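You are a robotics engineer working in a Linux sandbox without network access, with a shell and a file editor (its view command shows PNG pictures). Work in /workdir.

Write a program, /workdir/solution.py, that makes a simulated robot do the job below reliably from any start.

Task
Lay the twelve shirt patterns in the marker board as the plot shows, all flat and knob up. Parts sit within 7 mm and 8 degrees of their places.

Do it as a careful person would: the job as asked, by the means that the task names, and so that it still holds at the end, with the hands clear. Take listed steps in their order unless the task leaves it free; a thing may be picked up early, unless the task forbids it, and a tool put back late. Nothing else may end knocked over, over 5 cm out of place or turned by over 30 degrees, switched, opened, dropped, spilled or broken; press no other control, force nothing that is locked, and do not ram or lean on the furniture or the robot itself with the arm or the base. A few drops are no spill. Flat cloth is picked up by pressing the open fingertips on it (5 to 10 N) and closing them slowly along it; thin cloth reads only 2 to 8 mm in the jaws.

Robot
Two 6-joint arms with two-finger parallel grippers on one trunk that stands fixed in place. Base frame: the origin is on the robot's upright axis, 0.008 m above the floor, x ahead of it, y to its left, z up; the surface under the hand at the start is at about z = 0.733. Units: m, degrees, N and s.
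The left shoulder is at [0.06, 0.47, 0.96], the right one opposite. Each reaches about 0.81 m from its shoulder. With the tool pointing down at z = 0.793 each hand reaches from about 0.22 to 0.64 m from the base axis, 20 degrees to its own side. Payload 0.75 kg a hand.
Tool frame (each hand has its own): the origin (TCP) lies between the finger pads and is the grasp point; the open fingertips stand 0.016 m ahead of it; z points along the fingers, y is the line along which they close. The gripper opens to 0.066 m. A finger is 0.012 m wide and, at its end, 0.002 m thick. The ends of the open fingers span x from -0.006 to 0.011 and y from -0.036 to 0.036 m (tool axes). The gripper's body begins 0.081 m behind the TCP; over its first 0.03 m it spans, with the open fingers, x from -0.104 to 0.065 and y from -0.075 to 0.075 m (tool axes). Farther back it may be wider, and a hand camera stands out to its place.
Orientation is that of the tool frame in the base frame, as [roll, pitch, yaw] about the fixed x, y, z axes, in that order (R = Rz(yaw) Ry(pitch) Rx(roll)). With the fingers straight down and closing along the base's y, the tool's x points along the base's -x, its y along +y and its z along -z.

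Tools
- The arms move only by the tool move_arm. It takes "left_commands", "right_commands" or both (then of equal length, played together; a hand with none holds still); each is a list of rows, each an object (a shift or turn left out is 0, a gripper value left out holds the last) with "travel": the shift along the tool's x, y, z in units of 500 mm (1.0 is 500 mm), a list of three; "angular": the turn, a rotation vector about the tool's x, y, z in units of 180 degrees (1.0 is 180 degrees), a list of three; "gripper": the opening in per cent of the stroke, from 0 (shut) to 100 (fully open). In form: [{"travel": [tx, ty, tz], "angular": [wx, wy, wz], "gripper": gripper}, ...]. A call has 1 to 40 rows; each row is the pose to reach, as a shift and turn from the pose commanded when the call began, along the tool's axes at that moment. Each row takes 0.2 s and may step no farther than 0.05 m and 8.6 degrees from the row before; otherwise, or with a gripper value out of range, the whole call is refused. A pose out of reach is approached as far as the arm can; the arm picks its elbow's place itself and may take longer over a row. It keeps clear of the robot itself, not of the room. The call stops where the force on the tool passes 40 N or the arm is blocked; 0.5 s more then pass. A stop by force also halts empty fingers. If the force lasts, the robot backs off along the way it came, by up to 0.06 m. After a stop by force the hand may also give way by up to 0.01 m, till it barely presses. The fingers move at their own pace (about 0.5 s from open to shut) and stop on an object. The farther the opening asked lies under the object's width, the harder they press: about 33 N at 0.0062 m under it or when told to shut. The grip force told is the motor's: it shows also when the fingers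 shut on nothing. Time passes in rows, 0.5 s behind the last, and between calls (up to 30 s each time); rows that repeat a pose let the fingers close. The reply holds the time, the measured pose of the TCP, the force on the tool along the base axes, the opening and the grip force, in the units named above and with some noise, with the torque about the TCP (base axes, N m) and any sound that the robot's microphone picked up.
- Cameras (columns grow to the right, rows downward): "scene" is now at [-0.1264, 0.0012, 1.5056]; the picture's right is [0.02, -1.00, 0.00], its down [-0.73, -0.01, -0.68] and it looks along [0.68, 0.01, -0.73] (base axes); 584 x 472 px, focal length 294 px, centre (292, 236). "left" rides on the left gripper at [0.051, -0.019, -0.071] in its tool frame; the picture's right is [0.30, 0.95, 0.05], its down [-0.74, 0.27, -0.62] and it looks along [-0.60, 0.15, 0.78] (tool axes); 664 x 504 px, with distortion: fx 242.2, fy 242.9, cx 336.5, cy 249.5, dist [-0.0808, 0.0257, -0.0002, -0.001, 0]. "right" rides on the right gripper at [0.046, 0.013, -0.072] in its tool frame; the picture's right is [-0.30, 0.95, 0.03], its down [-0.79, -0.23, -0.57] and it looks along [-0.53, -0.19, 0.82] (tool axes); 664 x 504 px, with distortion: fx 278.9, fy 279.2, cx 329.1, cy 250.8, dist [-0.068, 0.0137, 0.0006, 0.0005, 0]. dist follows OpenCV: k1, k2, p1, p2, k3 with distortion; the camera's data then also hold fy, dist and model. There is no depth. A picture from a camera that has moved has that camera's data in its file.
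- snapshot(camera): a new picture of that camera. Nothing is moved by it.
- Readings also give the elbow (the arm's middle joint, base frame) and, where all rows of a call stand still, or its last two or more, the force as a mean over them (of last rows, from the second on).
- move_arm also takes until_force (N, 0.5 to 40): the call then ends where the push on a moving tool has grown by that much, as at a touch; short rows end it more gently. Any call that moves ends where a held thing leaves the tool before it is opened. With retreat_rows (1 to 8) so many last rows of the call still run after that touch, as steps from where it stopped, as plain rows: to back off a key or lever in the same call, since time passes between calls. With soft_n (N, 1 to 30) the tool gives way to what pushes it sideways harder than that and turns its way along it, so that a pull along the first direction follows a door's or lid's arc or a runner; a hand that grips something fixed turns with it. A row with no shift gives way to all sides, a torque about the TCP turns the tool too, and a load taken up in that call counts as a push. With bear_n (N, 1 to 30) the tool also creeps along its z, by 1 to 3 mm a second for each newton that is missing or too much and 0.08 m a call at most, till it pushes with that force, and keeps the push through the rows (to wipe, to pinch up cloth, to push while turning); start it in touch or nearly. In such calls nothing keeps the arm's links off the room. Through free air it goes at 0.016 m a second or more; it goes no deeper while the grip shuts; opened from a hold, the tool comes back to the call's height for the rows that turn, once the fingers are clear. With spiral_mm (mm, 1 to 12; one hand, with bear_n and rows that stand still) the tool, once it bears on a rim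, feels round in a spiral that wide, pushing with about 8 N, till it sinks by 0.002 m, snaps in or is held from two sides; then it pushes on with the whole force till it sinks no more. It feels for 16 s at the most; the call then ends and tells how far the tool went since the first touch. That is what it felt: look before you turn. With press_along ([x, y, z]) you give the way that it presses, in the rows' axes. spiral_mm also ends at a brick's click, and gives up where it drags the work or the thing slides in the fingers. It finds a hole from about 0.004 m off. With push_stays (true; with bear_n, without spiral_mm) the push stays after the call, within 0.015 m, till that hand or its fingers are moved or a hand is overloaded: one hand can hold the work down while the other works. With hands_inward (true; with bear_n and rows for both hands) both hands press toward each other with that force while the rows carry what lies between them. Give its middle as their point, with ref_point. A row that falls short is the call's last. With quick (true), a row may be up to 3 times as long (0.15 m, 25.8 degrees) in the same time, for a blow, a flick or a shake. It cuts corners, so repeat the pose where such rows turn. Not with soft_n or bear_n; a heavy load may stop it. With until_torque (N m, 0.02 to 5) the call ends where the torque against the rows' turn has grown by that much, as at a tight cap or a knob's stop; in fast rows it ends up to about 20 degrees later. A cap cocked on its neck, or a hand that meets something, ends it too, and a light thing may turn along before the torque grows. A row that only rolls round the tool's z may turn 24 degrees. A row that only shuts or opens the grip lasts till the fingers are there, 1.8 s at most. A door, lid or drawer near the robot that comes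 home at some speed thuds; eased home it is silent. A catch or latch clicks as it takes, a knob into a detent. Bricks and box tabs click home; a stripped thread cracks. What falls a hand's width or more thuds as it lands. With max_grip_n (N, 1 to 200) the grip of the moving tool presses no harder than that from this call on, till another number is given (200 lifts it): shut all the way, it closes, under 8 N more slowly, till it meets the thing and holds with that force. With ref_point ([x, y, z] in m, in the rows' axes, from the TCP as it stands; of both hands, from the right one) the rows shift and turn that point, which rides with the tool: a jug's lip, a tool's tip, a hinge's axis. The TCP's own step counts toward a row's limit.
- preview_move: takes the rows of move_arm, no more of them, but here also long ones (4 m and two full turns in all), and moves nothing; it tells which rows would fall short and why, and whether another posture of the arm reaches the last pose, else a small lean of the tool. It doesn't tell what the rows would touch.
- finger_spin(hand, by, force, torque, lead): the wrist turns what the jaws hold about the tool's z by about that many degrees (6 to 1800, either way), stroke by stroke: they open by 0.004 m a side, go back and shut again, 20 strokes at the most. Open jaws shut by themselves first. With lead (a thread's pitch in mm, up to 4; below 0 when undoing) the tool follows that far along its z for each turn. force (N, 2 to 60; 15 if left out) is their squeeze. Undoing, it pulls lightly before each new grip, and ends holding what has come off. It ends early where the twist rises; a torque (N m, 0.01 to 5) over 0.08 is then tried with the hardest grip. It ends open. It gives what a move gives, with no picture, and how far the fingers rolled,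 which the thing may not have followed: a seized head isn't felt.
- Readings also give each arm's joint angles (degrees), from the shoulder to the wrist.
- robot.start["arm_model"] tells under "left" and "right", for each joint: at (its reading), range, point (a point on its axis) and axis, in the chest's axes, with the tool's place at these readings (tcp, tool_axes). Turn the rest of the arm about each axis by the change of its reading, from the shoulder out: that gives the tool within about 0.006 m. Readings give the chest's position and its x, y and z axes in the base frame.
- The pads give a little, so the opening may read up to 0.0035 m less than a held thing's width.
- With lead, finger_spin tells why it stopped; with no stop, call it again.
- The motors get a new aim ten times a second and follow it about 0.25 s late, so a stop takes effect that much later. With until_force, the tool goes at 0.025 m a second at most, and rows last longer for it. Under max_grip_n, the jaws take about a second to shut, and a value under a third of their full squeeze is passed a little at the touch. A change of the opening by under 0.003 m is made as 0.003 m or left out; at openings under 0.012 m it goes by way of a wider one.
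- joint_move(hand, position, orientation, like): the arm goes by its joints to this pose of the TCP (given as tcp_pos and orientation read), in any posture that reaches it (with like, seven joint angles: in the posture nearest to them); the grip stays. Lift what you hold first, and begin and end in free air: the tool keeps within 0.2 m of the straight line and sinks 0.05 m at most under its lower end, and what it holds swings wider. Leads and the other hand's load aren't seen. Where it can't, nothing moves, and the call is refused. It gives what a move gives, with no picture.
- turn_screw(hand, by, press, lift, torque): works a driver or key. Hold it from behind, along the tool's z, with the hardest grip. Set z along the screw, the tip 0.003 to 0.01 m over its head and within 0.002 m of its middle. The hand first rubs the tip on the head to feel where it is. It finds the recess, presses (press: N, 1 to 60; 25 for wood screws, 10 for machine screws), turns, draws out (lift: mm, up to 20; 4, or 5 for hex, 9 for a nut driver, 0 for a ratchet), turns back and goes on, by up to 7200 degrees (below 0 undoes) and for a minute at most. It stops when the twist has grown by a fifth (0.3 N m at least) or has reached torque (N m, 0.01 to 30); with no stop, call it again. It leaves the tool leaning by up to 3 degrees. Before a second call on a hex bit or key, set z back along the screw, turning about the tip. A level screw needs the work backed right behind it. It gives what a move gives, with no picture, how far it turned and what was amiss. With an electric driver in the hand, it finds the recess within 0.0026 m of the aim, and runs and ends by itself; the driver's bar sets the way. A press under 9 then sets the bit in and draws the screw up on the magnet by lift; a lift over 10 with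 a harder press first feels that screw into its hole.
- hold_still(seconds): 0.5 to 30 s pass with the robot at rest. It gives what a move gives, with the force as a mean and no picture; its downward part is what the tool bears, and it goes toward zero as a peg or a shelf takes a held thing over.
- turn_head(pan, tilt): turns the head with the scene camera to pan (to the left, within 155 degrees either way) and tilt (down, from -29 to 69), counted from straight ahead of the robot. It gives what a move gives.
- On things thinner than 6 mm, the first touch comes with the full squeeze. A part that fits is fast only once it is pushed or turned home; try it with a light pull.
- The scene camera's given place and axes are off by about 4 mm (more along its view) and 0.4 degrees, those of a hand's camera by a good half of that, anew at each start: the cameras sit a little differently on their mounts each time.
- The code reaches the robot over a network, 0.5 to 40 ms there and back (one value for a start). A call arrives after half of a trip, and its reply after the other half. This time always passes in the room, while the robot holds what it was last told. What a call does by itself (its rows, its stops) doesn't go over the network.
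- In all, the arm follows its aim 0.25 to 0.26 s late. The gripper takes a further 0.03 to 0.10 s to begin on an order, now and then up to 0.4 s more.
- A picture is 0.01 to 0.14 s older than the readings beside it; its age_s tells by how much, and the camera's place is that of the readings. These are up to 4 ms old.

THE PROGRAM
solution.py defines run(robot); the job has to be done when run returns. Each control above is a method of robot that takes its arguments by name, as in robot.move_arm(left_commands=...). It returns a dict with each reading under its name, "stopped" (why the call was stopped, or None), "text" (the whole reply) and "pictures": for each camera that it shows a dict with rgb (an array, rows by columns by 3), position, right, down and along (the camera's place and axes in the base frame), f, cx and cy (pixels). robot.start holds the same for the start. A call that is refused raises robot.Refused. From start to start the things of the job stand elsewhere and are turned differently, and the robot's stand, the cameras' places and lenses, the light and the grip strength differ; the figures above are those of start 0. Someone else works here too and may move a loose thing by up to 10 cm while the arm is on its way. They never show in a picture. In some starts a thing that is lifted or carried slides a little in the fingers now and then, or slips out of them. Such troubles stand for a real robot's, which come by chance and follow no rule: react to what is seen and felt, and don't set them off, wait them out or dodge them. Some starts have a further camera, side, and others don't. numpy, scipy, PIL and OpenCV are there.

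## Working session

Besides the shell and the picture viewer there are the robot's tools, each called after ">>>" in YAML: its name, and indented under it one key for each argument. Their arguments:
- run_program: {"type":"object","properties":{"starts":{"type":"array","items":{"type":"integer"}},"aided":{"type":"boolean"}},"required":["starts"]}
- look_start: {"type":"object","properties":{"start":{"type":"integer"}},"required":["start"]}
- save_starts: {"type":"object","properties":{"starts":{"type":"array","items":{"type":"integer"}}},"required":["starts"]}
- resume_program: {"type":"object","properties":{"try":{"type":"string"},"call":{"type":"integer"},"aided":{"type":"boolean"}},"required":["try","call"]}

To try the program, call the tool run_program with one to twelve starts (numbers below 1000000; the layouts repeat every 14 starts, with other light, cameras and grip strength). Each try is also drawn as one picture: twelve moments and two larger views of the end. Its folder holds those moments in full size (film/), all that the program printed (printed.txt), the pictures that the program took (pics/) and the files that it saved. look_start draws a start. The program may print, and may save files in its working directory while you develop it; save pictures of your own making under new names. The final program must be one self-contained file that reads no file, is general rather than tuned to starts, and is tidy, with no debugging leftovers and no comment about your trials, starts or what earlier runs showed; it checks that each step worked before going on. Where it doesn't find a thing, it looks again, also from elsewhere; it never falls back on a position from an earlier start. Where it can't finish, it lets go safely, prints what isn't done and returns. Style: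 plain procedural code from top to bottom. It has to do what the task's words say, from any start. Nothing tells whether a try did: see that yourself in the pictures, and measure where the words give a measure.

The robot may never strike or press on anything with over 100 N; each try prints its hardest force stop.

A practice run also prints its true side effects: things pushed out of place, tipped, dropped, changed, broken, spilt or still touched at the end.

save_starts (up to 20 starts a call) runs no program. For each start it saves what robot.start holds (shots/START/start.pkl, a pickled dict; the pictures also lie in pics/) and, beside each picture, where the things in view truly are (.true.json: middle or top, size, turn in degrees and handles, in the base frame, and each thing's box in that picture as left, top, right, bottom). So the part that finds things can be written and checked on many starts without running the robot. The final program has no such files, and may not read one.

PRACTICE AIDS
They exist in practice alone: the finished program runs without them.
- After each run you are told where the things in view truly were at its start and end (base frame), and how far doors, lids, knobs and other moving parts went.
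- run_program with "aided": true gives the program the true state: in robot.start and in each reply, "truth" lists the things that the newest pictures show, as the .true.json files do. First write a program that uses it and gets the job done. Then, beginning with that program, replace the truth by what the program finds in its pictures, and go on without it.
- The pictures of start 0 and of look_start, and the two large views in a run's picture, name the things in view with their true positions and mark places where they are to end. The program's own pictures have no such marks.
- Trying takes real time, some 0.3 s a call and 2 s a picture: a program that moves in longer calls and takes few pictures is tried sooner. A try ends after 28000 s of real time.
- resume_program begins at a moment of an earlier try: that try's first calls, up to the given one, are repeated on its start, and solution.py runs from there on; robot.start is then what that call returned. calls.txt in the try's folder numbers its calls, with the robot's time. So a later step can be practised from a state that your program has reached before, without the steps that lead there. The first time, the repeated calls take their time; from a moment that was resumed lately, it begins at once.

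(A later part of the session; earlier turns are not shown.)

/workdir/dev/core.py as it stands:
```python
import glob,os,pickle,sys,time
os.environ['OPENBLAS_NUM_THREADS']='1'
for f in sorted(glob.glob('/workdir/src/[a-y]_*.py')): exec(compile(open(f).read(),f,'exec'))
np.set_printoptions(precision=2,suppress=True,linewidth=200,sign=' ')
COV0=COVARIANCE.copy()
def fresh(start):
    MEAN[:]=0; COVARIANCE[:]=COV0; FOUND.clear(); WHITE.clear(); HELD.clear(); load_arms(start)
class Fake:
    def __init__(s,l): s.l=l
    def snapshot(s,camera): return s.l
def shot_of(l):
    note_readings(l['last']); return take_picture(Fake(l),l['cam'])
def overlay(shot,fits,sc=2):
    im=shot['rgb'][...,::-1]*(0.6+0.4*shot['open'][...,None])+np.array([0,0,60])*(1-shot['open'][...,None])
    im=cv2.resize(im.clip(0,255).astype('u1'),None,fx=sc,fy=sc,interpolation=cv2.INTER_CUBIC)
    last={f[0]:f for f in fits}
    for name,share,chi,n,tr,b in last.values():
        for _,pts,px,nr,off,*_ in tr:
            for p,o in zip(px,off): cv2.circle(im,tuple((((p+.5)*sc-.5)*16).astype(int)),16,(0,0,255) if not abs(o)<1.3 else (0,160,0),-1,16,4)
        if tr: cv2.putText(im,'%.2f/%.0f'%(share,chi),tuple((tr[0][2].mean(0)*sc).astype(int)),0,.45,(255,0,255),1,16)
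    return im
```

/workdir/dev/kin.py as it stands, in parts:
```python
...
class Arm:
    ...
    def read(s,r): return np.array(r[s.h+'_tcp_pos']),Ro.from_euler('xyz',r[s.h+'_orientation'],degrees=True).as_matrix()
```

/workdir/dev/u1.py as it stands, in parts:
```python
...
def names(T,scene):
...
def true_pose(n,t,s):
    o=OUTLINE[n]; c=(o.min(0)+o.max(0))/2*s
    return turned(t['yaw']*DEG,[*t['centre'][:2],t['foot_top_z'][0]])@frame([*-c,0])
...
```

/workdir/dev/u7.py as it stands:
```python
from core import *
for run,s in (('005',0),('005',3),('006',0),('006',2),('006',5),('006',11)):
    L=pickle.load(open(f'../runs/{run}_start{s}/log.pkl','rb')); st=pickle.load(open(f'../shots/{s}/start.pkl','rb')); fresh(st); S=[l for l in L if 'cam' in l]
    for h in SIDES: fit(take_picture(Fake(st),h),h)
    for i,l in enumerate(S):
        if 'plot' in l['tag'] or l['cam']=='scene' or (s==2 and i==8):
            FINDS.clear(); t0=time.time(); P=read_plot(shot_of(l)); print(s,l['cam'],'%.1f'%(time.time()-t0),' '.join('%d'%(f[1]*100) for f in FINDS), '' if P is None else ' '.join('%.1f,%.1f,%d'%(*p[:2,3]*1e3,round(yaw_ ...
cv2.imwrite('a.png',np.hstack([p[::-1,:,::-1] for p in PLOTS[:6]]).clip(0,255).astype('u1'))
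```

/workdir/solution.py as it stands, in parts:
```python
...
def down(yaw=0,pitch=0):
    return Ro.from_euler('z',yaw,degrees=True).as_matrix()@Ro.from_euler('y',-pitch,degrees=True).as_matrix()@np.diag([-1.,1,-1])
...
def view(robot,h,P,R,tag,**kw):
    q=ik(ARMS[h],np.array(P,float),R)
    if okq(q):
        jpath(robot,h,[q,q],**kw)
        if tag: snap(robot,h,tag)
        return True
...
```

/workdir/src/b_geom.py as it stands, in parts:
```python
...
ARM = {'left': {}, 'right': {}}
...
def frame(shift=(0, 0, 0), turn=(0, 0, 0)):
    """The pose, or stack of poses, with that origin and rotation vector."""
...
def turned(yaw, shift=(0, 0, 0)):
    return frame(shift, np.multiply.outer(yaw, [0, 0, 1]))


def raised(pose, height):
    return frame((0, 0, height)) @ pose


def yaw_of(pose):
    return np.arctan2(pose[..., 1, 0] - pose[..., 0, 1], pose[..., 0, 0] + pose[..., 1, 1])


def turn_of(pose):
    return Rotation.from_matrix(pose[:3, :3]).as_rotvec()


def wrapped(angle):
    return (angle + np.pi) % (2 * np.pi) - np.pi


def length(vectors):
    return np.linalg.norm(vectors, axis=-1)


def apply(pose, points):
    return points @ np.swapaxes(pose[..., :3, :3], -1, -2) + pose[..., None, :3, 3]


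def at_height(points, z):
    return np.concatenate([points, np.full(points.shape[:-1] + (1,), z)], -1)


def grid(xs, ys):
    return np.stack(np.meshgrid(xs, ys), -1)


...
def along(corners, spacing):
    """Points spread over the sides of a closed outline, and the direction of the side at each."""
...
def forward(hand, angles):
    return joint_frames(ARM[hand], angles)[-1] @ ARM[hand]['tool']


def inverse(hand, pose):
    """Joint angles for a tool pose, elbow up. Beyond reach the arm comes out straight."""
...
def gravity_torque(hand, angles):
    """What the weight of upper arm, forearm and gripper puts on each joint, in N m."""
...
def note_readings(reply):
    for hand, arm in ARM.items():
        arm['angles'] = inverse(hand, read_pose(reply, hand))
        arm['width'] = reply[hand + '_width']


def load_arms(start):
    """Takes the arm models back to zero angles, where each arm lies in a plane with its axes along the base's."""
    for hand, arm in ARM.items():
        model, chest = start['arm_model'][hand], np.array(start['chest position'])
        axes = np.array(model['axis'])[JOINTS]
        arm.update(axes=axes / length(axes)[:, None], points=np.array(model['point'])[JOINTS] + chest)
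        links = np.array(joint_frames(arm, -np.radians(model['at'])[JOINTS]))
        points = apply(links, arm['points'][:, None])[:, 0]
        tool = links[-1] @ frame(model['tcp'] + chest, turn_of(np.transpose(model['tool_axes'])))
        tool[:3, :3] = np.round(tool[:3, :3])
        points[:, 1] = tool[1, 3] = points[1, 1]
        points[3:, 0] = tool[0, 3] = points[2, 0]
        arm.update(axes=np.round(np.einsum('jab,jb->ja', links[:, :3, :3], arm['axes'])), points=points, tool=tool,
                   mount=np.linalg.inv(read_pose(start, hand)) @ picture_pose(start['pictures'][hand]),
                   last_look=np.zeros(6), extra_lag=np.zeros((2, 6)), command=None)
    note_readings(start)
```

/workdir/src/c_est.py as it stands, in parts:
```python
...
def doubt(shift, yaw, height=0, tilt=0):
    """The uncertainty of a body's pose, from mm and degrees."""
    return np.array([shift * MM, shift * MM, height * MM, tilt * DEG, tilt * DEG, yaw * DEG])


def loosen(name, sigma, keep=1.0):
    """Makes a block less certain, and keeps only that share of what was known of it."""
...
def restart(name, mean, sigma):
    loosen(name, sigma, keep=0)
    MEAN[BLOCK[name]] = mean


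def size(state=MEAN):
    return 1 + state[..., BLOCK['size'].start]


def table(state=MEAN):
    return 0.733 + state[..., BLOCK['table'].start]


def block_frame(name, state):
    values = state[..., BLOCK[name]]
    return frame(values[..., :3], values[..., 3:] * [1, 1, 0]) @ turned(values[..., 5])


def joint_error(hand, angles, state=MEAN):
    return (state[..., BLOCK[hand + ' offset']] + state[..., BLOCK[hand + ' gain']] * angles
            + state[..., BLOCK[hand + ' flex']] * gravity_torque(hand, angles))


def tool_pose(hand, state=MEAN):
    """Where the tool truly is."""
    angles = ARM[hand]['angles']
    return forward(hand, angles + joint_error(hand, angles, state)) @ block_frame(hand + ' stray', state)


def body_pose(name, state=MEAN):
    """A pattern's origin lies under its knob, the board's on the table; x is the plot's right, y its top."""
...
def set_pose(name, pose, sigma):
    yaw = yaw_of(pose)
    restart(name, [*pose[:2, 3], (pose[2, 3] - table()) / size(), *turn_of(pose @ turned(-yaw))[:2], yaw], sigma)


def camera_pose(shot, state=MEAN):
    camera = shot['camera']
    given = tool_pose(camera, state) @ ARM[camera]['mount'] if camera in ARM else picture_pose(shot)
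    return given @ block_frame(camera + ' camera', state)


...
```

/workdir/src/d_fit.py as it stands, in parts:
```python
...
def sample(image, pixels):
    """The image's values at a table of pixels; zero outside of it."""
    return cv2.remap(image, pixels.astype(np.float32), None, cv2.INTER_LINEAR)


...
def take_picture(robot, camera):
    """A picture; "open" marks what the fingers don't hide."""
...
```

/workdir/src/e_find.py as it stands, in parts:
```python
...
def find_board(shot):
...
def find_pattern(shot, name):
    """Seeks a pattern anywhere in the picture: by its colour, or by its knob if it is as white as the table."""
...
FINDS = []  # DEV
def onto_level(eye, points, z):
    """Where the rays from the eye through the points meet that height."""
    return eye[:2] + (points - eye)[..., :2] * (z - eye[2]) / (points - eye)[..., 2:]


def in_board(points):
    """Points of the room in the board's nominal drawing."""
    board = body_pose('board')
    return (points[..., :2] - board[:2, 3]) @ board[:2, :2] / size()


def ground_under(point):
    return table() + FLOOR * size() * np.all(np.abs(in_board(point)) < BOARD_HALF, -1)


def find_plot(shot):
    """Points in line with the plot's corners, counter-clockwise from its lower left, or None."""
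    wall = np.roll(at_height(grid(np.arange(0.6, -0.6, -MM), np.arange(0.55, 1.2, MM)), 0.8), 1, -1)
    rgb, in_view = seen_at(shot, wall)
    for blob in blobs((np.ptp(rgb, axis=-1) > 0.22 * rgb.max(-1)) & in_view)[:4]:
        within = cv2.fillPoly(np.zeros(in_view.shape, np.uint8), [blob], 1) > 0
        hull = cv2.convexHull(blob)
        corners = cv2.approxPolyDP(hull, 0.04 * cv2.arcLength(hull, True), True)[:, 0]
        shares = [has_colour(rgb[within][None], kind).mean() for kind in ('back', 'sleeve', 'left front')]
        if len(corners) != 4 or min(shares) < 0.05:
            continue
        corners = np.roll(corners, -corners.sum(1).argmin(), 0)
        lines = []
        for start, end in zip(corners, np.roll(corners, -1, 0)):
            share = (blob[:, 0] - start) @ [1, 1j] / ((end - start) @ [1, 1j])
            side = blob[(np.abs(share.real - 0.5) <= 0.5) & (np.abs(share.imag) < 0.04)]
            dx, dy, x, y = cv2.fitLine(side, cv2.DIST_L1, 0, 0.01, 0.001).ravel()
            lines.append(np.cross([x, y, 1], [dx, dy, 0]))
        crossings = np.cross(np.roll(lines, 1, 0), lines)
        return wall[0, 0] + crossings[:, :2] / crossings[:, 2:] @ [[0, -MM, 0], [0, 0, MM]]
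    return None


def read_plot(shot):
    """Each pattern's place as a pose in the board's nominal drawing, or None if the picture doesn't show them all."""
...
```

```bash
cd /workdir/src && python3 - <<'E'
s=open('e_find.py').read()
s=s.replace('''            share = (blob[:, 0] - start) @ [1, 1j] / ((end - start) @ [1, 1j])
            side = blob[(np.abs(share.real - 0.5) <= 0.5) & (np.abs(share.imag) < 0.04)]
            dx, dy, x, y = cv2.fitLine(side, cv2.DIST_L1, 0, 0.01, 0.001).ravel()
''','''            outward = (end - start)[::-1] * [1, -1]
            band = start + grid(np.linspace(-0.03, 0.04, 81), np.linspace(0.05, 0.95, 40)) @ [outward, end - start]
            whiter = ndimage.gaussian_filter1d(sample(rgb.min(-1), band), 3, order=1)
            dx, dy, x, y = cv2.fitLine(band[np.arange(40), whiter.argmax(1)], cv2.DIST_L1, 0, 0.01, 0.001).ravel()
''')
open('e_find.py','w').write(s)
E
cat > f_plan.py <<'E'

# ---------------------------------------------------------------- planning

DECK = np.array([0.19, 0.56, 0.83])  # how far the robot's own deck extends ahead, sideways and up
CARD = {}                            # the plot's pose and its width and height
PLACES = {}                          # pattern: its pose in the board's nominal drawing
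PAD = np.array([2.5, 0, 9]) * MM     # the point between the fingers that goes onto a knob's axis
GRIPPER = np.array([(x, y, z) for x, z in ((-0.104, -0.09), (0.065, -0.081), (-0.104, -0.14), (0.08, -0.14))
                    for y in (-0.075, 0, 0.075)] + [(0.07, 0, -0.062)])
FINGER_BACKS = np.array([(x, y, 0.003) for x in (-0.005, 0.009) for y in (-0.018, 0.018)])
YAWS = np.arange(24) * 15 * DEG
LEANS = np.array([-42, -36, -29, -20, -10, 0, 12, 22, 30, 36, 41]) * DEG
REGRIP_COST = 4


def pointing(yaw, lean, point):
    """The tool pose that has that point of the tool at the origin, and leans toward the yaw from straight down."""
    return turned(yaw) @ frame(turn=np.multiply.outer(np.pi - lean, [0, 1, 0])) @ frame(-np.asarray(point))


def grasps():
    """Tool poses on a knob in its pattern's frame, by lean and yaw. The fingertips stay just above the plate."""
    poses = pointing(YAWS, LEANS[:, None], PAD)
    tips = apply(poses, np.array([(x, 0, FINGER[0, 0]) for x in FINGER[0, 1:3]]))
    poses[..., 2, 3] += PLATE * size() + 3 * MM - tips[..., 2].min(-1)
    return poses


def room(points):
    """How far points are from the robot's deck and from the card with the plot."""
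    distance = (np.abs(points) - DECK).max(-1)
    if CARD:
        x, y, z = np.moveaxis(apply(np.linalg.inv(CARD['pose']), points), -1, 0)
        outside = [-0.02 - x, x - 1.5 * CARD['width'], y - 1.2 * CARD['height'], z - 0.01, -0.15 - z]
        distance = np.minimum(distance, np.max(outside, 0))
    return distance


def strain(hand, poses, name=None):
    """How awkward tool poses are: about 1 near a joint's limit or an obstacle, and steeply more beyond."""
    offsets = MEAN[BLOCK[hand + ' offset']]
    _, shoulder, elbow, twist, wrist, roll = np.moveaxis(inverse(hand, poses) - offsets, -1, 0) / DEG
    body = apply(poses, GRIPPER)
    beneath = table() + FRAME_TOP * np.all(np.abs(in_board(body)) < BOARD_HALF + 0.05, -1)
    margins = [(67.5 - shoulder) / 3, (elbow - 33) / 6, (160 - elbow) / 6, (110 - np.abs(twist)) / 10,
               (wrist - 14) / 5, (120 - wrist) / 4, (168 - np.abs(roll)) / 6, (room(body).min(-1) - 0.005) / 0.01]
    crowding = 0
    for other in FOUND - {name}:
        knob = body_pose(other)[:3, 3]
        beneath = np.maximum(beneath, (knob[2] + KNOB_TOP) * (length(body[..., :2] - knob[:2]) < 0.05))
        crowding += 2 * np.exp(-(length(apply(poses, FINGER_BACKS)[..., :2] - knob[:2]).min(-1) / 0.011) ** 2)
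    margins = np.array(margins + [((body[..., 2] - beneath).min(-1) - 0.01) / 0.006])
    return crowding + np.where(margins > 0, np.exp(-np.abs(margins)), 1 - 30 * margins).sum(0)


def clearance_map(corner, extent, spacing, free, taken):
    """A function that tells how far points lie within the free outlines and outside the taken ones."""
    mask = np.zeros(np.round(np.divide(extent, spacing)).astype(int)[::-1], np.uint8)
    for value, outlines in (1, free), (0, taken):
        for outline in outlines:
            cv2.fillPoly(mask, [np.int32(16 * (outline[:, :2] - corner) / spacing)], value, shift=4)
    distance = spacing * (cv2.distanceTransform(mask, cv2.DIST_L2, 5) - cv2.distanceTransform(1 - mask, cv2.DIST_L2, 5))
    return lambda points: ndimage.map_coordinates(distance.T, np.moveaxis(points[..., :2] - corner, -1, 0) / spacing,
                                                  order=0, mode='nearest')


def footprint(name, pose=None):
    return apply(body_pose(name) if pose is None else pose, size() * at_height(OUTLINE[name], 0))


def free_ground(name):
    """Tells how far points are from the board's frame and brackets and from the other patterns."""
    inner, outer = SQUARE * BOARD_HALF, SQUARE * (BOARD_HALF + FRAME_WIDTH + [0, 0.03])
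    bars = [np.array([inner[k - 1], outer[k - 1], outer[k], inner[k]]) for k in range(4)]
    taken = [apply(body_pose('board'), size() * at_height(bar, 0)) for bar in bars]
    return clearance_map((0.1, -0.8), (0.8, 1.6), MM, [(0.5, 0) + SQUARE * (0.39, 0.79)],
                         taken + [footprint(other) for other in FOUND - {name}])


def resting_spots(name):
    """Spots in and beside the board where the pattern can be put down for a new grip, and at which yaws."""
    points = grid(np.arange(0.27, 0.55, 0.025), np.arange(-0.33, 0.34, 0.03)).reshape(-1, 2)
    spots = frame(np.c_[points, ground_under(points)])
    rim = size() * at_height(np.vstack([OUTLINE[name], along(OUTLINE[name], 0.012)[0], 0.5 * OUTLINE[name]]), 0)
    rims = apply(spots[:, None] @ turned(YAWS), rim)
    free = (free_ground(name)(rims).min(-1) > 0.012) & (room(rims).min(-1) > 0.02)
    return spots[free.any(1)], free[free.any(1)]


def grasp_costs(name, poses):
    """The cost of each grasp on the pattern at those poses, by hand, lean and yaw. A forward lean costs most:
    it brings the camera down, to where it sees the outlines poorly."""
    tools = poses[..., None, None, :, :] @ grasps()
    leaning = np.where(LEANS > 0, 1.2, 0.5) * (LEANS / (30 * DEG)) ** 2
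    return np.stack([strain(hand, tools, name) + leaning[:, None] for hand in ARM], -3)


def from_board(place):
    """A pose in the board's nominal drawing as a pose in the room."""
    return body_pose('board') @ turned(yaw_of(place), size() * place[:3, 3])


def plan_move(name, failed):
    """The hand and grasp for the pattern's next move, and where to put it down if one grasp can't take it
    to its place. Grasps near those that failed count as awkward."""
    at_start, at_place = grasp_costs(name, np.array([body_pose(name), from_board(PLACES[name])]))
    for hand, tool in failed:
        apart = length(apply(body_pose(name) @ grasps(), GRIPPER) - apply(tool, GRIPPER)).mean(-1)
        at_start[list(ARM).index(hand)] += 2 * np.exp(-(apart / 0.05) ** 2)
    if KIND[name] == 'cuff':  # the same either way round
        at_place = np.minimum(at_place, np.roll(at_place, len(YAWS) // 2, -1))
    onward = at_place
    spots, free = resting_spots(name)
    if (at_start + at_place).min() > REGRIP_COST and len(spots):
        unturned = grasp_costs(name, spots)
        at_rest = np.stack([np.roll(unturned, -k, -1) for k in range(len(YAWS))], 1)
        at_rest[~free] = np.inf
        for _ in range(2):
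            by_rest = at_rest + REGRIP_COST + (at_rest + onward).min((2, 3, 4), keepdims=True)
            onward = np.minimum(at_place, by_rest.min((0, 1)))
    choice = np.unravel_index((at_start + onward).argmin(), onward.shape)
    rest = None
    if onward[choice] < at_place[choice]:
        spot, yaw = np.unravel_index(by_rest[(..., *choice)].argmin(), free.shape)
        rest = spots[spot] @ turned(YAWS[yaw])
    note('plan', name, list(ARM)[choice[0]], round(LEANS[choice[1]] / DEG), choice[2] * 15, at_start[choice], onward[choice], None if rest is None else rest[:2, 3])  # DEV
    return list(ARM)[choice[0]], grasps()[choice[1:]], rest


def packing(name):
    """Two poses close to the pattern's place: where it has most room to come down between the walls and the
    patterns that are there, and where it then leaves most room for those still to come."""
    laid = [other for other in FOUND - {name} if np.all(np.abs(in_board(body_pose(other)[:3, 3])) < BOARD_HALF)]
    area = -BOARD_HALF - 0.015, 2 * BOARD_HALF + 0.03, 0.2 * MM
    present = clearance_map(*area, [SQUARE * BOARD_HALF], [in_board(footprint(other)) for other in laid])
    coming = clearance_map(*area, [SQUARE], [apply(PLACES[other], at_height(OUTLINE[other], 0))
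                                             for other in set(KIND) - {name, *laid}])
    shifts = grid(np.arange(-4.5, 4.6, 0.3), np.arange(-4.5, 4.6, 0.3)) * MM
    shifts = at_height(shifts[length(shifts) < 4.3 * MM], 0)
    poses = (frame(shifts) @ PLACES[name] @ turned(np.arange(-2, 2.1, 0.5)[:, None] * DEG)).reshape(-1, 4, 4)
    rim = at_height(np.vstack([OUTLINE[name], along(OUTLINE[name], 2 * MM)[0]]), 0)
    rims = apply(poses, rim)
    gaps = present(rims).min(1) / MM
    astray = length(rims - apply(PLACES[name], rim)).max(1) / MM
    askew = np.abs(wrapped(yaw_of(poses) - yaw_of(PLACES[name]))) / DEG
    entry = np.argmax(np.minimum(gaps, 4) - 0.1 * astray - 0.2 * askew
                      - 0.02 * np.exp(-present(rims) / (2 * MM)).sum(1))
    in_the_way = np.exp(-coming(rims).clip(0, 0.03) / (3 * MM)).sum(1)
    way = length(rims - rims[entry]).max(1) / MM
    final = np.argmin(in_the_way + 0.1 * way + 2 * askew + 1000 * np.maximum(0.4 - gaps, 0))
    note('pack', gaps[entry], (poses[entry] - PLACES[name])[:2, 3] / MM, (poses[final] - PLACES[name])[:2, 3] / MM, askew[[entry, final]])  # DEV
    return poses[entry], poses[final]


def route(hand, start, goal):
    """Tool poses from start to goal, on the curve and with the way round that strain the arm least."""
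    share = np.linspace(0, 1, 25)
    unturned = turned(-heading(start)) @ frame(-start[:3, 3]) @ start
    tilting = unturned @ frame(turn=np.outer(share, turn_of(unturned.T @ turned(-heading(goal)) @ goal)))
    straight = start[:3, 3] + np.outer(share, goal[:3, 3] - start[:3, 3])
    inward = np.outer(4 * share * (1 - share), ([0.42, 0.25 * SIDES[hand], 0] - straight[12]) * [1, 1, 0])
    swing, name, routes = wrapped(heading(goal) - heading(start)), next(iter(HELD), None), []
    for turn in swing, swing - np.copysign(2 * np.pi, swing):
        for bulge in 0, 0.5, 1, 1.5:
            for progress in share, share ** 2, 1 - (1 - share) ** 2:
                poses = turned(heading(start) + turn * progress, straight + bulge * inward) @ tilting
                cost = strain(hand, poses, name).mean() + 0.03 * abs(turn) + 0.1 * bulge
                if name:
                    cost += np.exp(-room(footprint(name, poses @ in_hand(name))).min(1) / 0.008).mean()
                routes.append((cost, poses))
    note('route', min(r[0] for r in routes), quiet=min(r[0] for r in routes) < 1)  # DEV
    return min(routes, key=lambda candidate: candidate[0])[1][1:]


def heading(tool):
    """The yaw of a tool that points downward."""
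    return np.arctan2(-tool[0, 1], tool[1, 1])


def in_hand(name):
    return np.linalg.inv(tool_pose(HELD[name][0])) @ body_pose(name)

E
cat > g_move.py <<'E'

# ---------------------------------------------------------------- moving

SAG = np.array([0, 0.147, 0.14, 0.4, 0.4, 0]) * DEG           # how far the soft joints yield to 1 N m
STICTION = np.array([0.15, 0.1, 0.15, 0.2, 0.2, 0.2]) * DEG   # how far short they stop, without load
TRAVEL_HEIGHT = 0.075                                         # of the TCP above the table, at least
WIDE, AROUND_KNOB, OFF_KNOB, SHUT = 100, 38, 28, 0            # openings in per cent


def between(start, goal, shift, turn):
    """Poses in even steps from start to goal, none longer than that shift and turn."""
    change = np.linalg.inv(start) @ goal
    count = int(max(length(change[:3, 3]) / shift, length(turn_of(change)) / turn)) + 1
    share = np.arange(1, count + 1)[:, None] / count
    return list(start @ frame(share * change[:3, 3], share * turn_of(change)))


def play(robot, hand, commands, opening=None):
    """Sends commanded poses as rows. Returns whether the arm got through them."""
    arm = ARM[hand]
    for first in range(0, len(commands), 40):
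        batch = commands[first:first + 40]
        rows = [{'travel': (change[:3, 3] / 0.5).tolist(), 'angular': (turn_of(change) / np.pi).tolist()}
                for change in np.linalg.inv(arm['command']) @ batch]
        if opening is not None:
            rows[0]['gripper'] = opening
        reply = robot.move_arm(**{hand + '_commands': rows})
        note_readings(reply)
        arm['command'] = batch[-1]
        if reply['stopped'] or any('out of reach' in key for key in reply):
            note('STOP', reply['stopped'], [k for k in reply if 'reach' in k])  # DEV
            arm.update(command=forward(hand, arm['angles'] + lag(hand, arm['angles'], 0)), adrift=True)
            return False
    return True


def jump(robot, hand, pose):
    """Goes to a pose as the arm reads it; from then on the commanded pose is known exactly."""
    orientation = Rotation.from_matrix(pose[:3, :3]).as_euler('xyz', degrees=True)
    posture = np.insert(inverse(hand, pose) / DEG, 2, 0)
    try:
        note_readings(robot.joint_move(hand=hand, position=pose[:3, 3].tolist(), orientation=orientation.tolist(),
                                       like=posture.tolist()))
        ARM[hand].update(command=pose, adrift=False)
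    except robot.Refused as refusal:
        print('The %s arm could not be set anew: %s' % (hand, refusal))


def lag(hand, angles, ways):
    """How far the command has to lie beyond those angles for joints that reach them moving those ways."""
    torque = gravity_torque(hand, angles)
    bias, friction = ARM[hand]['extra_lag']
    return bias - SAG * torque + ways * (STICTION + 0.1 * DEG * np.abs(torque) + friction)


def drive(robot, hand, poses, opening=None, free=True):
    """Takes the tool through true poses. In free air, what the joints miss at the end is allowed for next time."""
    arm = ARM[hand]
    angles, commands = arm['angles'], [arm['command']]
    for pose in poses:
        true_angles = inverse(hand, pose @ np.linalg.inv(block_frame(hand + ' stray', MEAN)))
        before, angles = angles, true_angles - joint_error(hand, true_angles - joint_error(hand, true_angles))
        ways = np.clip((angles - before) / (0.05 * DEG), -1, 1)
        commands += between(commands[-1], forward(hand, angles + lag(hand, angles, ways)), 0.04, 8 * DEG)
    done = play(robot, hand, commands[1:] + commands[-1:], opening)
    note('miss', (angles - arm['angles']) / DEG, (angles - before) / DEG, len(poses), free, quiet=True)  # DEV
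    if done and free:
        miss = np.clip(angles - arm['angles'], -0.5 * DEG, 0.5 * DEG)
        arm['extra_lag'] = np.clip(arm['extra_lag'] + 0.2 * miss * [np.abs(ways), ways], -0.8 * DEG, 0.8 * DEG)
    return done


def move(robot, hand, goal, opening=None, free=True):
    return drive(robot, hand, between(tool_pose(hand), goal, 0.012, 5 * DEG), opening, free)


def settle(robot, hand, goal, points, tolerance, free=True):
    """Moves until those points of the tool are that close to where the goal has them; asks less with each try."""
    for attempt in range(12 if free else 4):
        error = length(apply(goal, points) - apply(tool_pose(hand), points)).max()
        if error < tolerance * (1 + 0.08 * attempt):
            note('settled', attempt, error / MM, quiet=True)  # DEV
            return True
        if not move(robot, hand, goal, free=free):
            break
    note('unsettled', error / MM, free)  # DEV
    return False


def set_opening(robot, hand, opening):
    play(robot, hand, [ARM[hand]['command']] * 3, opening)


def clear_above(pose):
    return raised(pose, max(0, table() + TRAVEL_HEIGHT - pose[2, 3]))


def travel(robot, hand, goal, opening=None):
    """Rises clear of the knobs and goes to the goal, or to above it if it lies lower."""
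    if tool_pose(hand)[2, 3] < table() + TRAVEL_HEIGHT - 0.005:
        move(robot, hand, clear_above(tool_pose(hand)))
    if ARM[hand]['adrift']:
        jump(robot, hand, raised(forward(hand, ARM[hand]['angles']), 0.02))
    return drive(robot, hand, route(hand, clear_above(tool_pose(hand)), clear_above(goal)), opening)


def parking_pose(hand):
    return frame((0.3, 0.55 * SIDES[hand], 1.05)) @ pointing(0, 0, (0, 0, 0))


def park(robot, hand):
    if length(tool_pose(hand)[:3, 3] - parking_pose(hand)[:3, 3]) > 0.06:
        travel(robot, hand, parking_pose(hand))


def make_way(robot, hand):
    """Parks the other arm."""
    park(robot, 'right' if hand == 'left' else 'left')

E
cat > h_job.py <<'E'

# ---------------------------------------------------------------- looking

def follow(shot, name):
    """Fits a pattern where it was, else in a wider range. Returns as fit does."""
    share = fit(shot, name)
    if share == 0:
        covariance = COVARIANCE.copy()
        loosen(name, doubt(3, 5, 3, 5) if name in HELD else doubt(3, 4))
        share = fit(shot, name, 0.7)
        if not share:
            COVARIANCE[:] = covariance
    return share


def look(robot, hand, unsure=None):
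    """Takes a picture and corrects the estimate by it. Its "seen" tells for each pattern how well it fitted."""
    shot = take_picture(robot, hand)
    for name in FOUND:
        loosen(name, doubt(0.5, 0.7, 0.3, 0.4) if name in HELD else doubt(0.15, 0.2))
    shot['seen'] = {'board': fit(shot, 'board', 0.55)}
    for name in sorted(FOUND - {unsure}, key=lambda name: (name not in HELD, list(KIND).index(name))):
        shot['seen'][name] = follow(shot, name)
    return shot


def look_at(robot, hand, point, distance, yaw=0, unsure=None):
    """Looks down on a point of the table from about that far, with the hand at about that yaw."""
    poses = frame([*point, table()]) @ pointing(YAWS, LEANS[:, None], (0.02 - 0.3 * distance, 0, distance))
    cost = 3 * strain(hand, poses) + (LEANS[:, None] / (25 * DEG)) ** 2 + wrapped(YAWS - yaw) ** 2
    make_way(robot, hand)
    travel(robot, hand, poses[np.unravel_index(cost.argmin(), cost.shape)], WIDE)
    return look(robot, hand, unsure)


def overview(robot):
    """A picture from the head that shows the board and the plot, or None."""
    for pan, tilt in (0, 47), (12, 52), (-12, 42):
        robot.turn_head(pan=pan, tilt=tilt)
        shot = take_picture(robot, 'scene')
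        if find_plot(shot) is not None and find_board(shot):
            return shot
    return None


def calibrate(robot, hand):
    """Finds how the camera sits from the fingertips, and the arm's errors from views of the board."""
    board, fingers, views = body_pose('board')[:2, 3], False, 0
    for yaw, distance in (-30, 0.2), (30, 0.17), (70, 0.12), (-90, 0.17), (-140, 0.12), (-45, 0.09), (0, 0.22), (-60, 0.15):
        shot = look_at(robot, hand, board, distance, yaw * SIDES[hand] * DEG)
        fingers = fit(shot, hand, 0.7) or fingers
        views += bool(shot['seen']['board'])
        if fingers and views >= 6:
            break
    return bool(fingers) and views >= 4


def study_plot(robot, scene):
    """Reads the places from the plot with a hand's camera, and finds how the card stands."""
    head, head_rays = camera_pose(scene)[:3, 3], find_plot(scene)
    foot = onto_level(head, head_rays[:2], table() + 0.01)
    middle = np.r_[foot.mean(0), table()] + length(foot[1] - foot[0]) * np.array([0.15, 0, 0.45])
    for hand, distance, lean in ('left', 0.3, 18), ('left', 0.36, 10), ('right', 0.32, 15), ('right', 0.38, 8):
        aim = (ARM[hand]['mount'] @ [0, -0.03, distance, 1])[:3]
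        poses = frame(middle) @ pointing(YAWS, lean * DEG, aim)
        make_way(robot, hand)
        travel(robot, hand, poses[np.argmin(3 * strain(hand, poses) + 4 * wrapped(YAWS) ** 2)], WIDE)
        shot = look(robot, hand)
        PLACES.update(read_plot(shot) or {})
        if PLACES:
            eye, corners = camera_pose(shot)[:3, 3], []
            for head_ray, ray in zip(head_rays - head, find_plot(shot) - eye):
                corners.append(eye + ray * np.linalg.lstsq(np.c_[ray, -head_ray], head - eye, rcond=None)[0][0])
            right, up = corners[1] - corners[0], corners[3] - corners[0]
            axes = np.array([right, up, np.cross(right, up)])
            CARD.update(pose=frame(corners[0], turn_of(axes.T / length(axes))), width=length(right), height=length(up))
            note('card', *corners)  # DEV
            return True
    return False


def search(robot, names, near=None):
    """Looks over the table until those patterns are found, beginning near a point. Returns whether they are."""
    spots = [(x, y * sign) for sign in (1, -1)
             for x, y in ((0.3, 0.15), (0.3, 0.45), (0.5, 0.55), (0.48, 0.25), (0.66, 0.45), (0.62, 0.15))]
    views = [(spot, 0.2) for spot in spots] + [(spot, 0.12) for spot in spots]
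    if near is not None:
        views = [(near, 0.13), (near, 0.22)] + sorted(views, key=lambda view: length(view[0] - near))
    for index, (spot, distance) in enumerate(views):
        if FOUND >= set(names):
            break
        hand = 'left' if spot[1] > 0 else 'right'
        shot = look_at(robot, hand, spot, distance, -SIDES[hand] * (index % 2) * 40 * DEG)
        for name in KIND:
            if name not in FOUND:
                find_pattern(shot, name)
    return FOUND >= set(names)


# ---------------------------------------------------------------- picking and laying

def holding(hand):
    return 0.6 < ARM[hand]['width'] / (2 * KNOB_RADIUS * size()) < 1.35


def let_go(robot, name):
    """Opens the fingers off the knob and draws them straight up."""
    hand, pose = HELD[name][0], body_pose(name)
    del HELD[name]
    set_pose(name, turned(yaw_of(pose), [*pose[:2, 3], ground_under(pose[:3, 3])]), doubt(2, 3))
    set_opening(robot, hand, OFF_KNOB)
    move(robot, hand, raised(tool_pose(hand), 0.03))


def pick(robot, name, hand, grasp):
    """Takes the pattern by its knob. Returns False if it isn't where the plan had it, or didn't come along."""
    planned = footprint(name)
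    make_way(robot, hand)
    travel(robot, hand, body_pose(name) @ grasp @ frame((-0.015, 0, -0.08)), WIDE)
    if not find_pattern(look(robot, hand, unsure=name), name):
        return False
    if KIND[name] == 'cuff' and length(footprint(name) - planned).min() > 0.03:
        set_pose(name, body_pose(name) @ turned(np.pi), doubt(1, 2))
    if length(footprint(name) - planned).max() > 0.015:
        return False
    for height, tolerance in (0.022, 2 * MM), (0, MM):
        expected = body_pose(name)
        if not (move(robot, hand, raised(expected @ grasp, height + MM), AROUND_KNOB)
                and settle(robot, hand, raised(expected @ grasp, height), PAD[None], tolerance)):
            return False
        if look(robot, hand)['seen'][name] == 0 or length((body_pose(name) - expected)[:3, 3]) > 5 * MM:
            return False
    check('pregrip', name)  # DEV
    set_opening(robot, hand, SHUT)
    note('grip', ARM[hand]['width'] / MM)  # DEV
    if not holding(hand):
        set_opening(robot, hand, AROUND_KNOB)
        return False
    grip = np.linalg.inv(tool_pose(hand)) @ body_pose(name)
    grip[1, 3] = 0
    HELD[name] = hand, grip
    restart(name, 0, doubt(1.5, 3, 0.7, 1))
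    move(robot, hand, clear_above(tool_pose(hand)))
    return still_held(robot, name)


def still_held(robot, name):
    """Looks how the pattern sits in the fingers, if it does."""
    hand = HELD[name][0]
    seen = holding(hand) and bool(look(robot, hand)['seen'][name])
    check('held', name)  # DEV
    return seen


def bring(robot, name, pose, tolerance, free=True):
    """Settles the held pattern at a pose."""
    grip = in_hand(name)
    return settle(robot, HELD[name][0], pose @ np.linalg.inv(grip), footprint(name, grip), tolerance, free)


def put_down(robot, name, pose):
    """Sets the held pattern down on free ground."""
    travel(robot, HELD[name][0], pose @ np.linalg.inv(in_hand(name)))
    for height, tolerance in (8 * MM, 3 * MM), (0, 1.5 * MM):
        if not still_held(robot, name):
            return False
        bring(robot, name, raised(pose, ground_under(pose[:3, 3]) - pose[2, 3] + height), tolerance, height > 0)
    let_go(robot, name)
    return True


def lay(robot, name):
    """Lowers the held pattern at its place and slides it up to its neighbours."""
    hand = HELD[name][0]
    if KIND[name] == 'cuff':
        either = PLACES[name] @ turned(np.array([0, np.pi]))
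        tools = np.array([from_board(place) for place in either]) @ np.linalg.inv(in_hand(name))
        PLACES[name] = either[strain(hand, tools, name).argmin()]
    travel(robot, hand, from_board(PLACES[name]) @ np.linalg.inv(in_hand(name)))
    for height, tolerance in (24 * MM, 2 * MM), (9 * MM, 1.2 * MM), (7.5 * MM, 0.9 * MM):
        if not still_held(robot, name):
            return False
        entry, final = packing(name)
        bring(robot, name, raised(from_board(entry), height), tolerance)
    move(robot, hand, raised(from_board(entry), 0.7 * MM) @ np.linalg.inv(in_hand(name)), free=False)
    still_held(robot, name)
    bring(robot, name, raised(from_board(entry), 0.7 * MM), 1.5 * MM, free=False)
    bring(robot, name, raised(from_board(final), 0.5 * MM), 0.8 * MM, free=False)
    for other in FOUND - {name}:
        loosen(other, doubt(0.7, 1))
    still_held(robot, name)
    let_go(robot, name)
    look(robot, hand)
    check('laid', name)  # DEV
    return True


def in_place(name):
    if name not in FOUND:
        return False
    error = np.linalg.inv(from_board(PLACES[name])) @ body_pose(name)
    turn = wrapped(2 * yaw_of(error)) / 2 if KIND[name] == 'cuff' else yaw_of(error)
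    return length(error[:2, 3]) < 5.8 * MM and abs(turn) < 5 * DEG


def handle(robot, name):
    """Moves one pattern to its place, with as many grips as that takes."""
    failed = []
    for _ in range(8):
        if in_place(name) or not search(robot, [name], body_pose(name)[:2, 3]):
            return
        hand, grasp, rest = plan_move(name, failed)
        tool = body_pose(name) @ grasp
        if not pick(robot, name, hand, grasp):
            note('PICK FAILED', name, name in FOUND)  # DEV
            failed.append((hand, tool))
        elif rest is None:
            lay(robot, name)
        else:
            put_down(robot, name, rest)
        if name in HELD:
            note('LOST', name, ARM[hand]['width'] / MM)  # DEV
            let_go(robot, name)
            FOUND.discard(name)


def run(robot):
    load_arms(robot.start)
    for hand in ARM:
        jump(robot, hand, parking_pose(hand))
    scene = overview(robot)
    if scene is None:
        print('Not done: the marker board and the plot were not found.')
        return
    if not (calibrate(robot, 'right') and calibrate(robot, 'left')):
        print('Not done: the hands could not be calibrated on the board.')
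        return
    if not study_plot(robot, scene):
        print('Not done: the plot could not be read.')
        return
    for name in KIND:
        find_pattern(scene, name)
    note('missing', *(set(KIND) - FOUND))  # DEV
    search(robot, KIND)
    for name in sorted(KIND, key=lambda name: -apply(PLACES[name], at_height(OUTLINE[name], 0)).mean(0) @ [0.8, 1, 0]):
        handle(robot, name)
    for hand in ARM:
        park(robot, hand)
E
sed -i "s/extra_lag=np.zeros((2, 6)), command=None)/extra_lag=np.zeros((2, 6)), command=read_pose(start, hand), adrift=True)/" b_geom.py
cat > z_dev.py <<'E'


# ---- development wrapper
import pickle, time, traceback
EVENTS = []
DEV = {'call': 0, 'truth': None}
np.set_printoptions(precision=2, suppress=True, linewidth=220)
def fmt(a):
    return '%.2f' % a if isinstance(a, (float, np.floating)) else '[' + ' '.join('%.2f' % v for v in a.ravel()) + ']' if isinstance(a, np.ndarray) else str(a)
def flush():
    if FITS or FINDS:
        EVENTS.append(('fits', DEV['call'], [(f[0], f[1], f[2], f[3], [(t[0], None, t[2].astype('f4'), None, t[4].astype('f4')) for t in f[4]], f[5]) for f in FITS], list(FINDS), snapshot_state(False)))
        FITS.clear(); FINDS.clear()
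def snapshot_state(cov=True):
    return dict(MEAN=MEAN.copy(), COV=COVARIANCE.copy() if cov else None, FOUND=set(FOUND), HELD=dict(HELD), WHITE=dict(WHITE), PLACES=dict(PLACES), CARD=dict(CARD), ARM={h: dict(a) for h, a in ARM.items()})
def note(*a, quiet=False):
    EVENTS.append(('note', DEV['call'], a, quiet))
def check(tag, name):
    EVENTS.append(('check', DEV['call'], tag, name, snapshot_state(False), DEV['truth']))
class Logged:
    def __init__(s, r): s.r = r; s.start = r.start; s.Refused = r.Refused
    def __getattr__(s, m):
        def call(**kw):
            flush(); DEV['call'] += 1
            st = snapshot_state() if m == 'snapshot' else None
            r = getattr(s.r, m)(**kw)
            d = {k: v for k, v in r.items() if k != 'pictures'}
            d['pictures'] = {c: {k: v for k, v in p.items() if k != 'rgb'} for c, p in r.get('pictures', {}).items()}
            if m == 'snapshot': DEV['truth'] = r.get('truth')
            EVENTS.append(('call', DEV['call'], m, kw, d, st))
            return r
        return call
real_run = run
def run(robot):
    t0 = time.process_time()
    EVENTS.append(('start', 0, {k: v for k, v in robot.start.items() if k != 'pictures'}))
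    r = Logged(robot)
    try:
        real_run(r)
    except Exception:
        print(traceback.format_exc()[-900:])
    r.snapshot(camera='scene'); check('end', None)
    print('calls', DEV['call'], 'cpu %.0f' % (time.process_time() - t0), [(e[1], *map(fmt, e[2])) for e in EVENTS if e[0] == 'note' and e[2][0].isupper()][:12])
    pickle.dump(EVENTS, open('log.pkl', 'wb'))
E
cd ../dev && cat > build.py <<'E'
import glob,sys,re
final=len(sys.argv)>1 and sys.argv[1]=='final'
s=''.join(open(f).read() for f in sorted(glob.glob('/workdir/src/[a-y]_*.py' if final else '/workdir/src/[a-z]_*.py')))
if final: s=re.sub(r'\n{4,}','\n\n\n',''.join(l for l in s.splitlines(True) if not l.rstrip().endswith('# DEV')))
compile(s,'s','exec'); open('/workdir/solution.py','w').write(s); print(len(s.splitlines()),'lines')
E
sed -i 's/\[a-y\]_/[a-z]_/' core.py; python3 u7.py | grep -v "^[03] [lr]"; python3 build.py
cat > u8.py <<'E'
from u1 import *
NOM=dict(zip(KIND,[(-65.5,-65,0),(-67.5,27,0),(-57.5,92,2),(77,-2,2),(75,-81,0),(60.5,51.5,0),(42.5,77.5,0),(80.5,96,0),(39.5,115.5,0),(91.5,115.5,0),(123.5,86,0),(123.5,52,0)]))
if __name__=='__main__':
  for s in range(14):
    st=pickle.load(open(f'../shots/{s}/start.pkl','rb')); fresh(st); import json
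    T={}
    for f in glob.glob(f'../shots/{s}/pics/*.true.json'):
        j=json.load(open(f)); j=j if isinstance(j,list) else [v for v in j.values() if isinstance(v,list)][0]
        for t in j: T[(t['name'],*t['centre'])]=t
    TT=names(list(T.values()),None); B,a,_=find_board(st['pictures']['scene']); set_pose('board',turned(-np.pi/2,[*B[:2],table()]),doubt(1,1))
    for n,t in TT.items(): p=true_pose(n,t,1); p[2,3]=table(); set_pose(n,p,doubt(1,1)); FOUND.add(n)
    for n,(x,y,k) in NOM.items(): PLACES[n]=turned(k*np.pi/2,[x*MM,y*MM,FLOOR])
    out=[]; t0=time.time()
    for n in sorted(TT, key=lambda name: -apply(PLACES[name], at_height(OUTLINE[name], 0)).mean(0) @ [0.8, 1, 0]):
        o=n[:2]+n[-1]+':'
        for k in range(4):
            h,g,rest=plan_move(n,[]); e=EVENTS[-1][2]; goal=from_board(PLACES[n]) if rest is None else rest
            if 'cuff' in n and rest is None and strain(h,goal@g,n)>strain(h,goal@turned(np.pi)@g,n): goal=goal@turned(np.pi)
            R=route(h,clear_above(body_pose(n)@g),clear_above(goal@g)); w=max(strain(h,R,n).max(),0); w2=max(strain(h,goal@g,n),strain(h,body_pose(n)@g,n))
            o+='%s%d%s%s'%(h[0].upper(),e[3],'(r%.0f)'%w if w>3 else '','(e%.0f)'%w2 if w2>3 else ''); set_pose(n,goal,doubt(1,1))
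            if rest is None: break
        out.append(o)
    print(s,B[:2],' '.join(out),'%.0fs'%(time.time()-t0))
E
python3 u8.py
```

```text
0 scene 0.9 86 71 78 75 71 79 73 79 72 69 82 79 -64.8,-64.8,0 -67.0,26.0,0 -57.2,92.8,2 77.0,-2.3,2 75.2,-82.2,0 60.0,50.8,0 42.5,78.0,0 80.0,95.5,0 92.5,115.0,0 39.0,115.0,0 124.0,85.0,0 123.5,50.5,0
3 scene 0.8 84 71 73 71 64 79 69 69 69 67 76 72 -61.0,-63.5,0 -63.8,32.0,0 -54.5,98.5,2 80.0,-1.8,2 79.0,-81.8,0 64.0,51.5,0 46.2,80.0,0 83.2,95.8,0 45.8,116.5,0 93.0,113.5,0 124.2,82.0,0 125.0,49.0,0
0 scene 0.7 86 71 78 75 71 79 73 79 72 69 82 79 -64.8,-64.8,0 -67.0,26.0,0 -57.2,92.8,2 77.0,-2.3,2 75.2,-82.2,0 60.0,50.8,0 42.5,78.0,0 80.0,95.5,0 92.5,115.0,0 39.0,115.0,0 124.0,85.0,0 123.5,50.5,0
2 scene 0.7 83 66 67 64 59 79 66 68 66 61 77 70 -62.0,-62.0,0 -63.5,33.0,0 -55.0,98.8,2 80.0,-1.8,2 78.0,-81.2,0 62.5,51.5,0 45.8,79.2,0 80.5,95.0,0 43.3,115.8,0 92.5,112.5,0 123.2,82.5,0 123.8,48.8,-1
2 left 0.7 93 88 92 90 87 91 84 89 82 83 91 92 -64.5,-64.5,0 -67.0,27.0,0 -57.0,93.0,2 77.5,-2.5,2 76.0,-81.2,0 61.2,51.0,0 43.8,76.5,0 81.0,95.5,0 40.2,115.0,0 92.5,115.0,0 124.0,84.0,0 124.0,51.0,0
5 scene 0.8 80 68 65 75 70 78 71 75 66 64 82 72 -62.0,-63.8,0 -65.5,32.0,0 -55.5,98.5,2 79.8,-2.8,2 77.2,-82.2,0 63.8,50.8,0 46.8,80.0,0 81.5,95.8,0 44.2,117.5,0 94.0,114.8,0 124.5,82.8,0 123.5,49.2,-1
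11 scene 0.7 85 61 67 66 64 72 64 70 66 64 72 67 -62.5,-62.5,0 -65.5,32.0,0 -56.5,98.5,2 79.8,-2.3,2 78.0,-81.0,0 63.0,50.2,0 46.0,79.5,0 82.5,95.5,0 92.2,113.8,0 42.0,117.0,0 124.2,83.8,0 124.5,50.0,0
1259 lines
0 [ 0.44  0.06] cu2:L-36 po1:L-36 po2:L-36 cu1:L-29 cod:R-29 cor:R-29 yoe:L-20 sl1:L-10 rit:R-29L-10 sl2:R0 let:R-10L-29 bak:L0 2s
1 [ 0.47 -0.03] cu2:L0R-20 po1:L-10R-10 po2:R-10 cu1:L0R-29 cod:R-36 cor:L0R-20 yoe:R-10 sl1:R0 rit:L-36 sl2:R0 let:R-29 bak:L0 4s
2 [ 0.46 -0.01] cu2:L0R-20 po1:L-20R-10 po2:L0R0 cu1:L12R-29 cod:R41R-20 cor:R-20 yoe:L12R-10 sl1:L-36 rit:L-20 sl2:R0 let:R-29 bak:R-20 4s
3 [ 0.43  0.08] cu2:L-29 po1:L-29 po2:L-29 cu1:L-20 cod:R-29 cor:R-29 yoe:L-20 sl1:L-10 rit:R0L-20 sl2:R0 let:R0L-20 bak:L0 2s
4 [ 0.49  0.03] cu2:L0R-36 po1:L0R-20 po2:L-10R-10 cu1:L0R-42 cod:L0R-29 cor:R-29 yoe:R-20 sl1:R-10 rit:L-20 sl2:R0 let:R0L-10 bak:L-20 5s
5 [ 0.45 -0.08] cu2:L-42R-10 po1:L0R0 po2:L-10R0 cu1:L-10R-20 cod:R-10 cor:R12 yoe:R0 sl1:R0 rit:L-36 sl2:R0 let:R-20 bak:L-10 3s
6 [ 0.52  0.02] cu2:L-10R-36 po1:L0R-29 po2:L-20R-20 cu1:L0R-42(e30) cod:R-36 cor:L0R-36 yoe:R-29R-29 sl1:R-10R-10 rit:R-10L-29 sl2:R0 let:L-20 bak:L0 7s
7 [ 0.46  0.08] cu2:L-36 po1:L-36 po2:L-29 cu1:L-29 cod:R-10L-29 cor:R-36 yoe:L-20 sl1:R-20 rit:L-10 sl2:R-10 let:L0 bak:R-36L-29 2s
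8 [ 0.43 -0.  ] cu2:L0R-10 po1:L-10R0 po2:L-10R0 cu1:L-36 cod:R-10 cor:R-20 yoe:L-36 sl1:R0 rit:R-36 sl2:R-10 let:L0 bak:L-10 3s
9 [ 0.46 -0.05] cu2:R-29 po1:L0R-10 po2:L0R0 cu1:L-36R-20 cod:R-20 cor:R-10 yoe:R-10 sl1:L-10R0 rit:R-10L-29 sl2:R0 let:R-20 bak:L-29 4s
10 [ 0.45  0.03] cu2:L-10R-20 po1:L-10R-10 po2:L-42 cu1:L-36 cod:L0R-29 cor:R-29 yoe:R-29 sl1:L-20 rit:R-20L-10 sl2:R0 let:R-36 bak:L-10 4s
11 [ 0.5   0.09] cu2:L-42(r9)(e37) po1:L-10R-36 po2:L0R-29 cu1:L-36 cod:R-29L-42 cor:L-29 yoe:R-36 sl1:R-29 rit:R0L-20 sl2:R-10 let:L0 bak:L0 4s
12 [ 0.41  0.05] cu2:L-36 po1:L-36 po2:L-36 cu1:L-36 cod:L-10R-20 cor:R-20 yoe:R-10 sl1:L-10 rit:R-20L0 sl2:R0 let:L0 bak:R-20 2s
13 [ 0.42  0.06] cu2:L-36 po1:L-36 po2:L-29 cu1:L-29 cod:L0L-29 cor:R-29 yoe:R-20 sl1:R-10 rit:L0 sl2:R0 let:L-36 bak:L0 2s
```

>>> run_program:
  starts: [0]
  aided: true

```text
start 0: the program ran to its end; ended at 116 s after 39 calls; force stops 0; side effects: none; picture: runs/008_start0/film.png
truly, at the start (base frame, m): back pattern middle [0.524, 0.354, 0.742], turned -51.0 degrees; front pattern middle [0.236, -0.344, 0.742], turned -92.0 degrees; front pattern middle [0.57, -0.176, 0.742], turned -123.0 degrees; sleeve pattern middle [0.367, 0.337, 0.742], turned 97.0 degrees; sleeve pattern middle [0.35, -0.142, 0.742], turned 122.0 degrees; yoke pattern middle [0.274, 0.138, 0.742], turned -94.0 degrees; collar pattern middle [0.436, -0.407, 0.742], turned 104.0 degrees; collar stand pattern middle [0.494, -0.37, 0.742], turned -68.0 degrees; cuff pattern middle [0.627, 0.483, 0.742], turned -100.0 degrees; cuff pattern middle [0.276, 0.374, 0.742], turned 92.0 degrees; pocket pattern middle [0.425, 0.436, 0.742], turned 65.0 degrees; pocket pattern middle [0.301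, 0.467, 0.742], turned -178.0 degrees
truly, at the end (base frame, m): back pattern middle [0.524, 0.354, 0.742], turned -51.0 degrees; front pattern middle [0.236, -0.344, 0.742], turned -92.0 degrees; front pattern middle [0.57, -0.176, 0.742], turned -123.0 degrees; sleeve pattern middle [0.367, 0.337, 0.742], turned 97.0 degrees; sleeve pattern middle [0.35, -0.142, 0.742], turned 122.0 degrees; yoke pattern middle [0.274, 0.138, 0.742], turned -94.0 degrees; collar pattern middle [0.436, -0.407, 0.742], turned 104.0 degrees; collar stand pattern middle [0.494, -0.37, 0.742], turned -68.0 degrees; cuff pattern middle [0.627, 0.483, 0.742], turned -100.0 degrees; cuff pattern middle [0.276, 0.374, 0.742], turned 92.0 degrees; pocket pattern middle [0.425, 0.436, 0.742], turned 65.0 degrees; pocket pattern middle [0.301, 0.467, 0.742], turned -178.0 degrees; marker plot middle [0.769, 0.13, 0.873], turned -94.0 degrees
Not done: the plot could not be read.
calls 39 cpu 4 []
```

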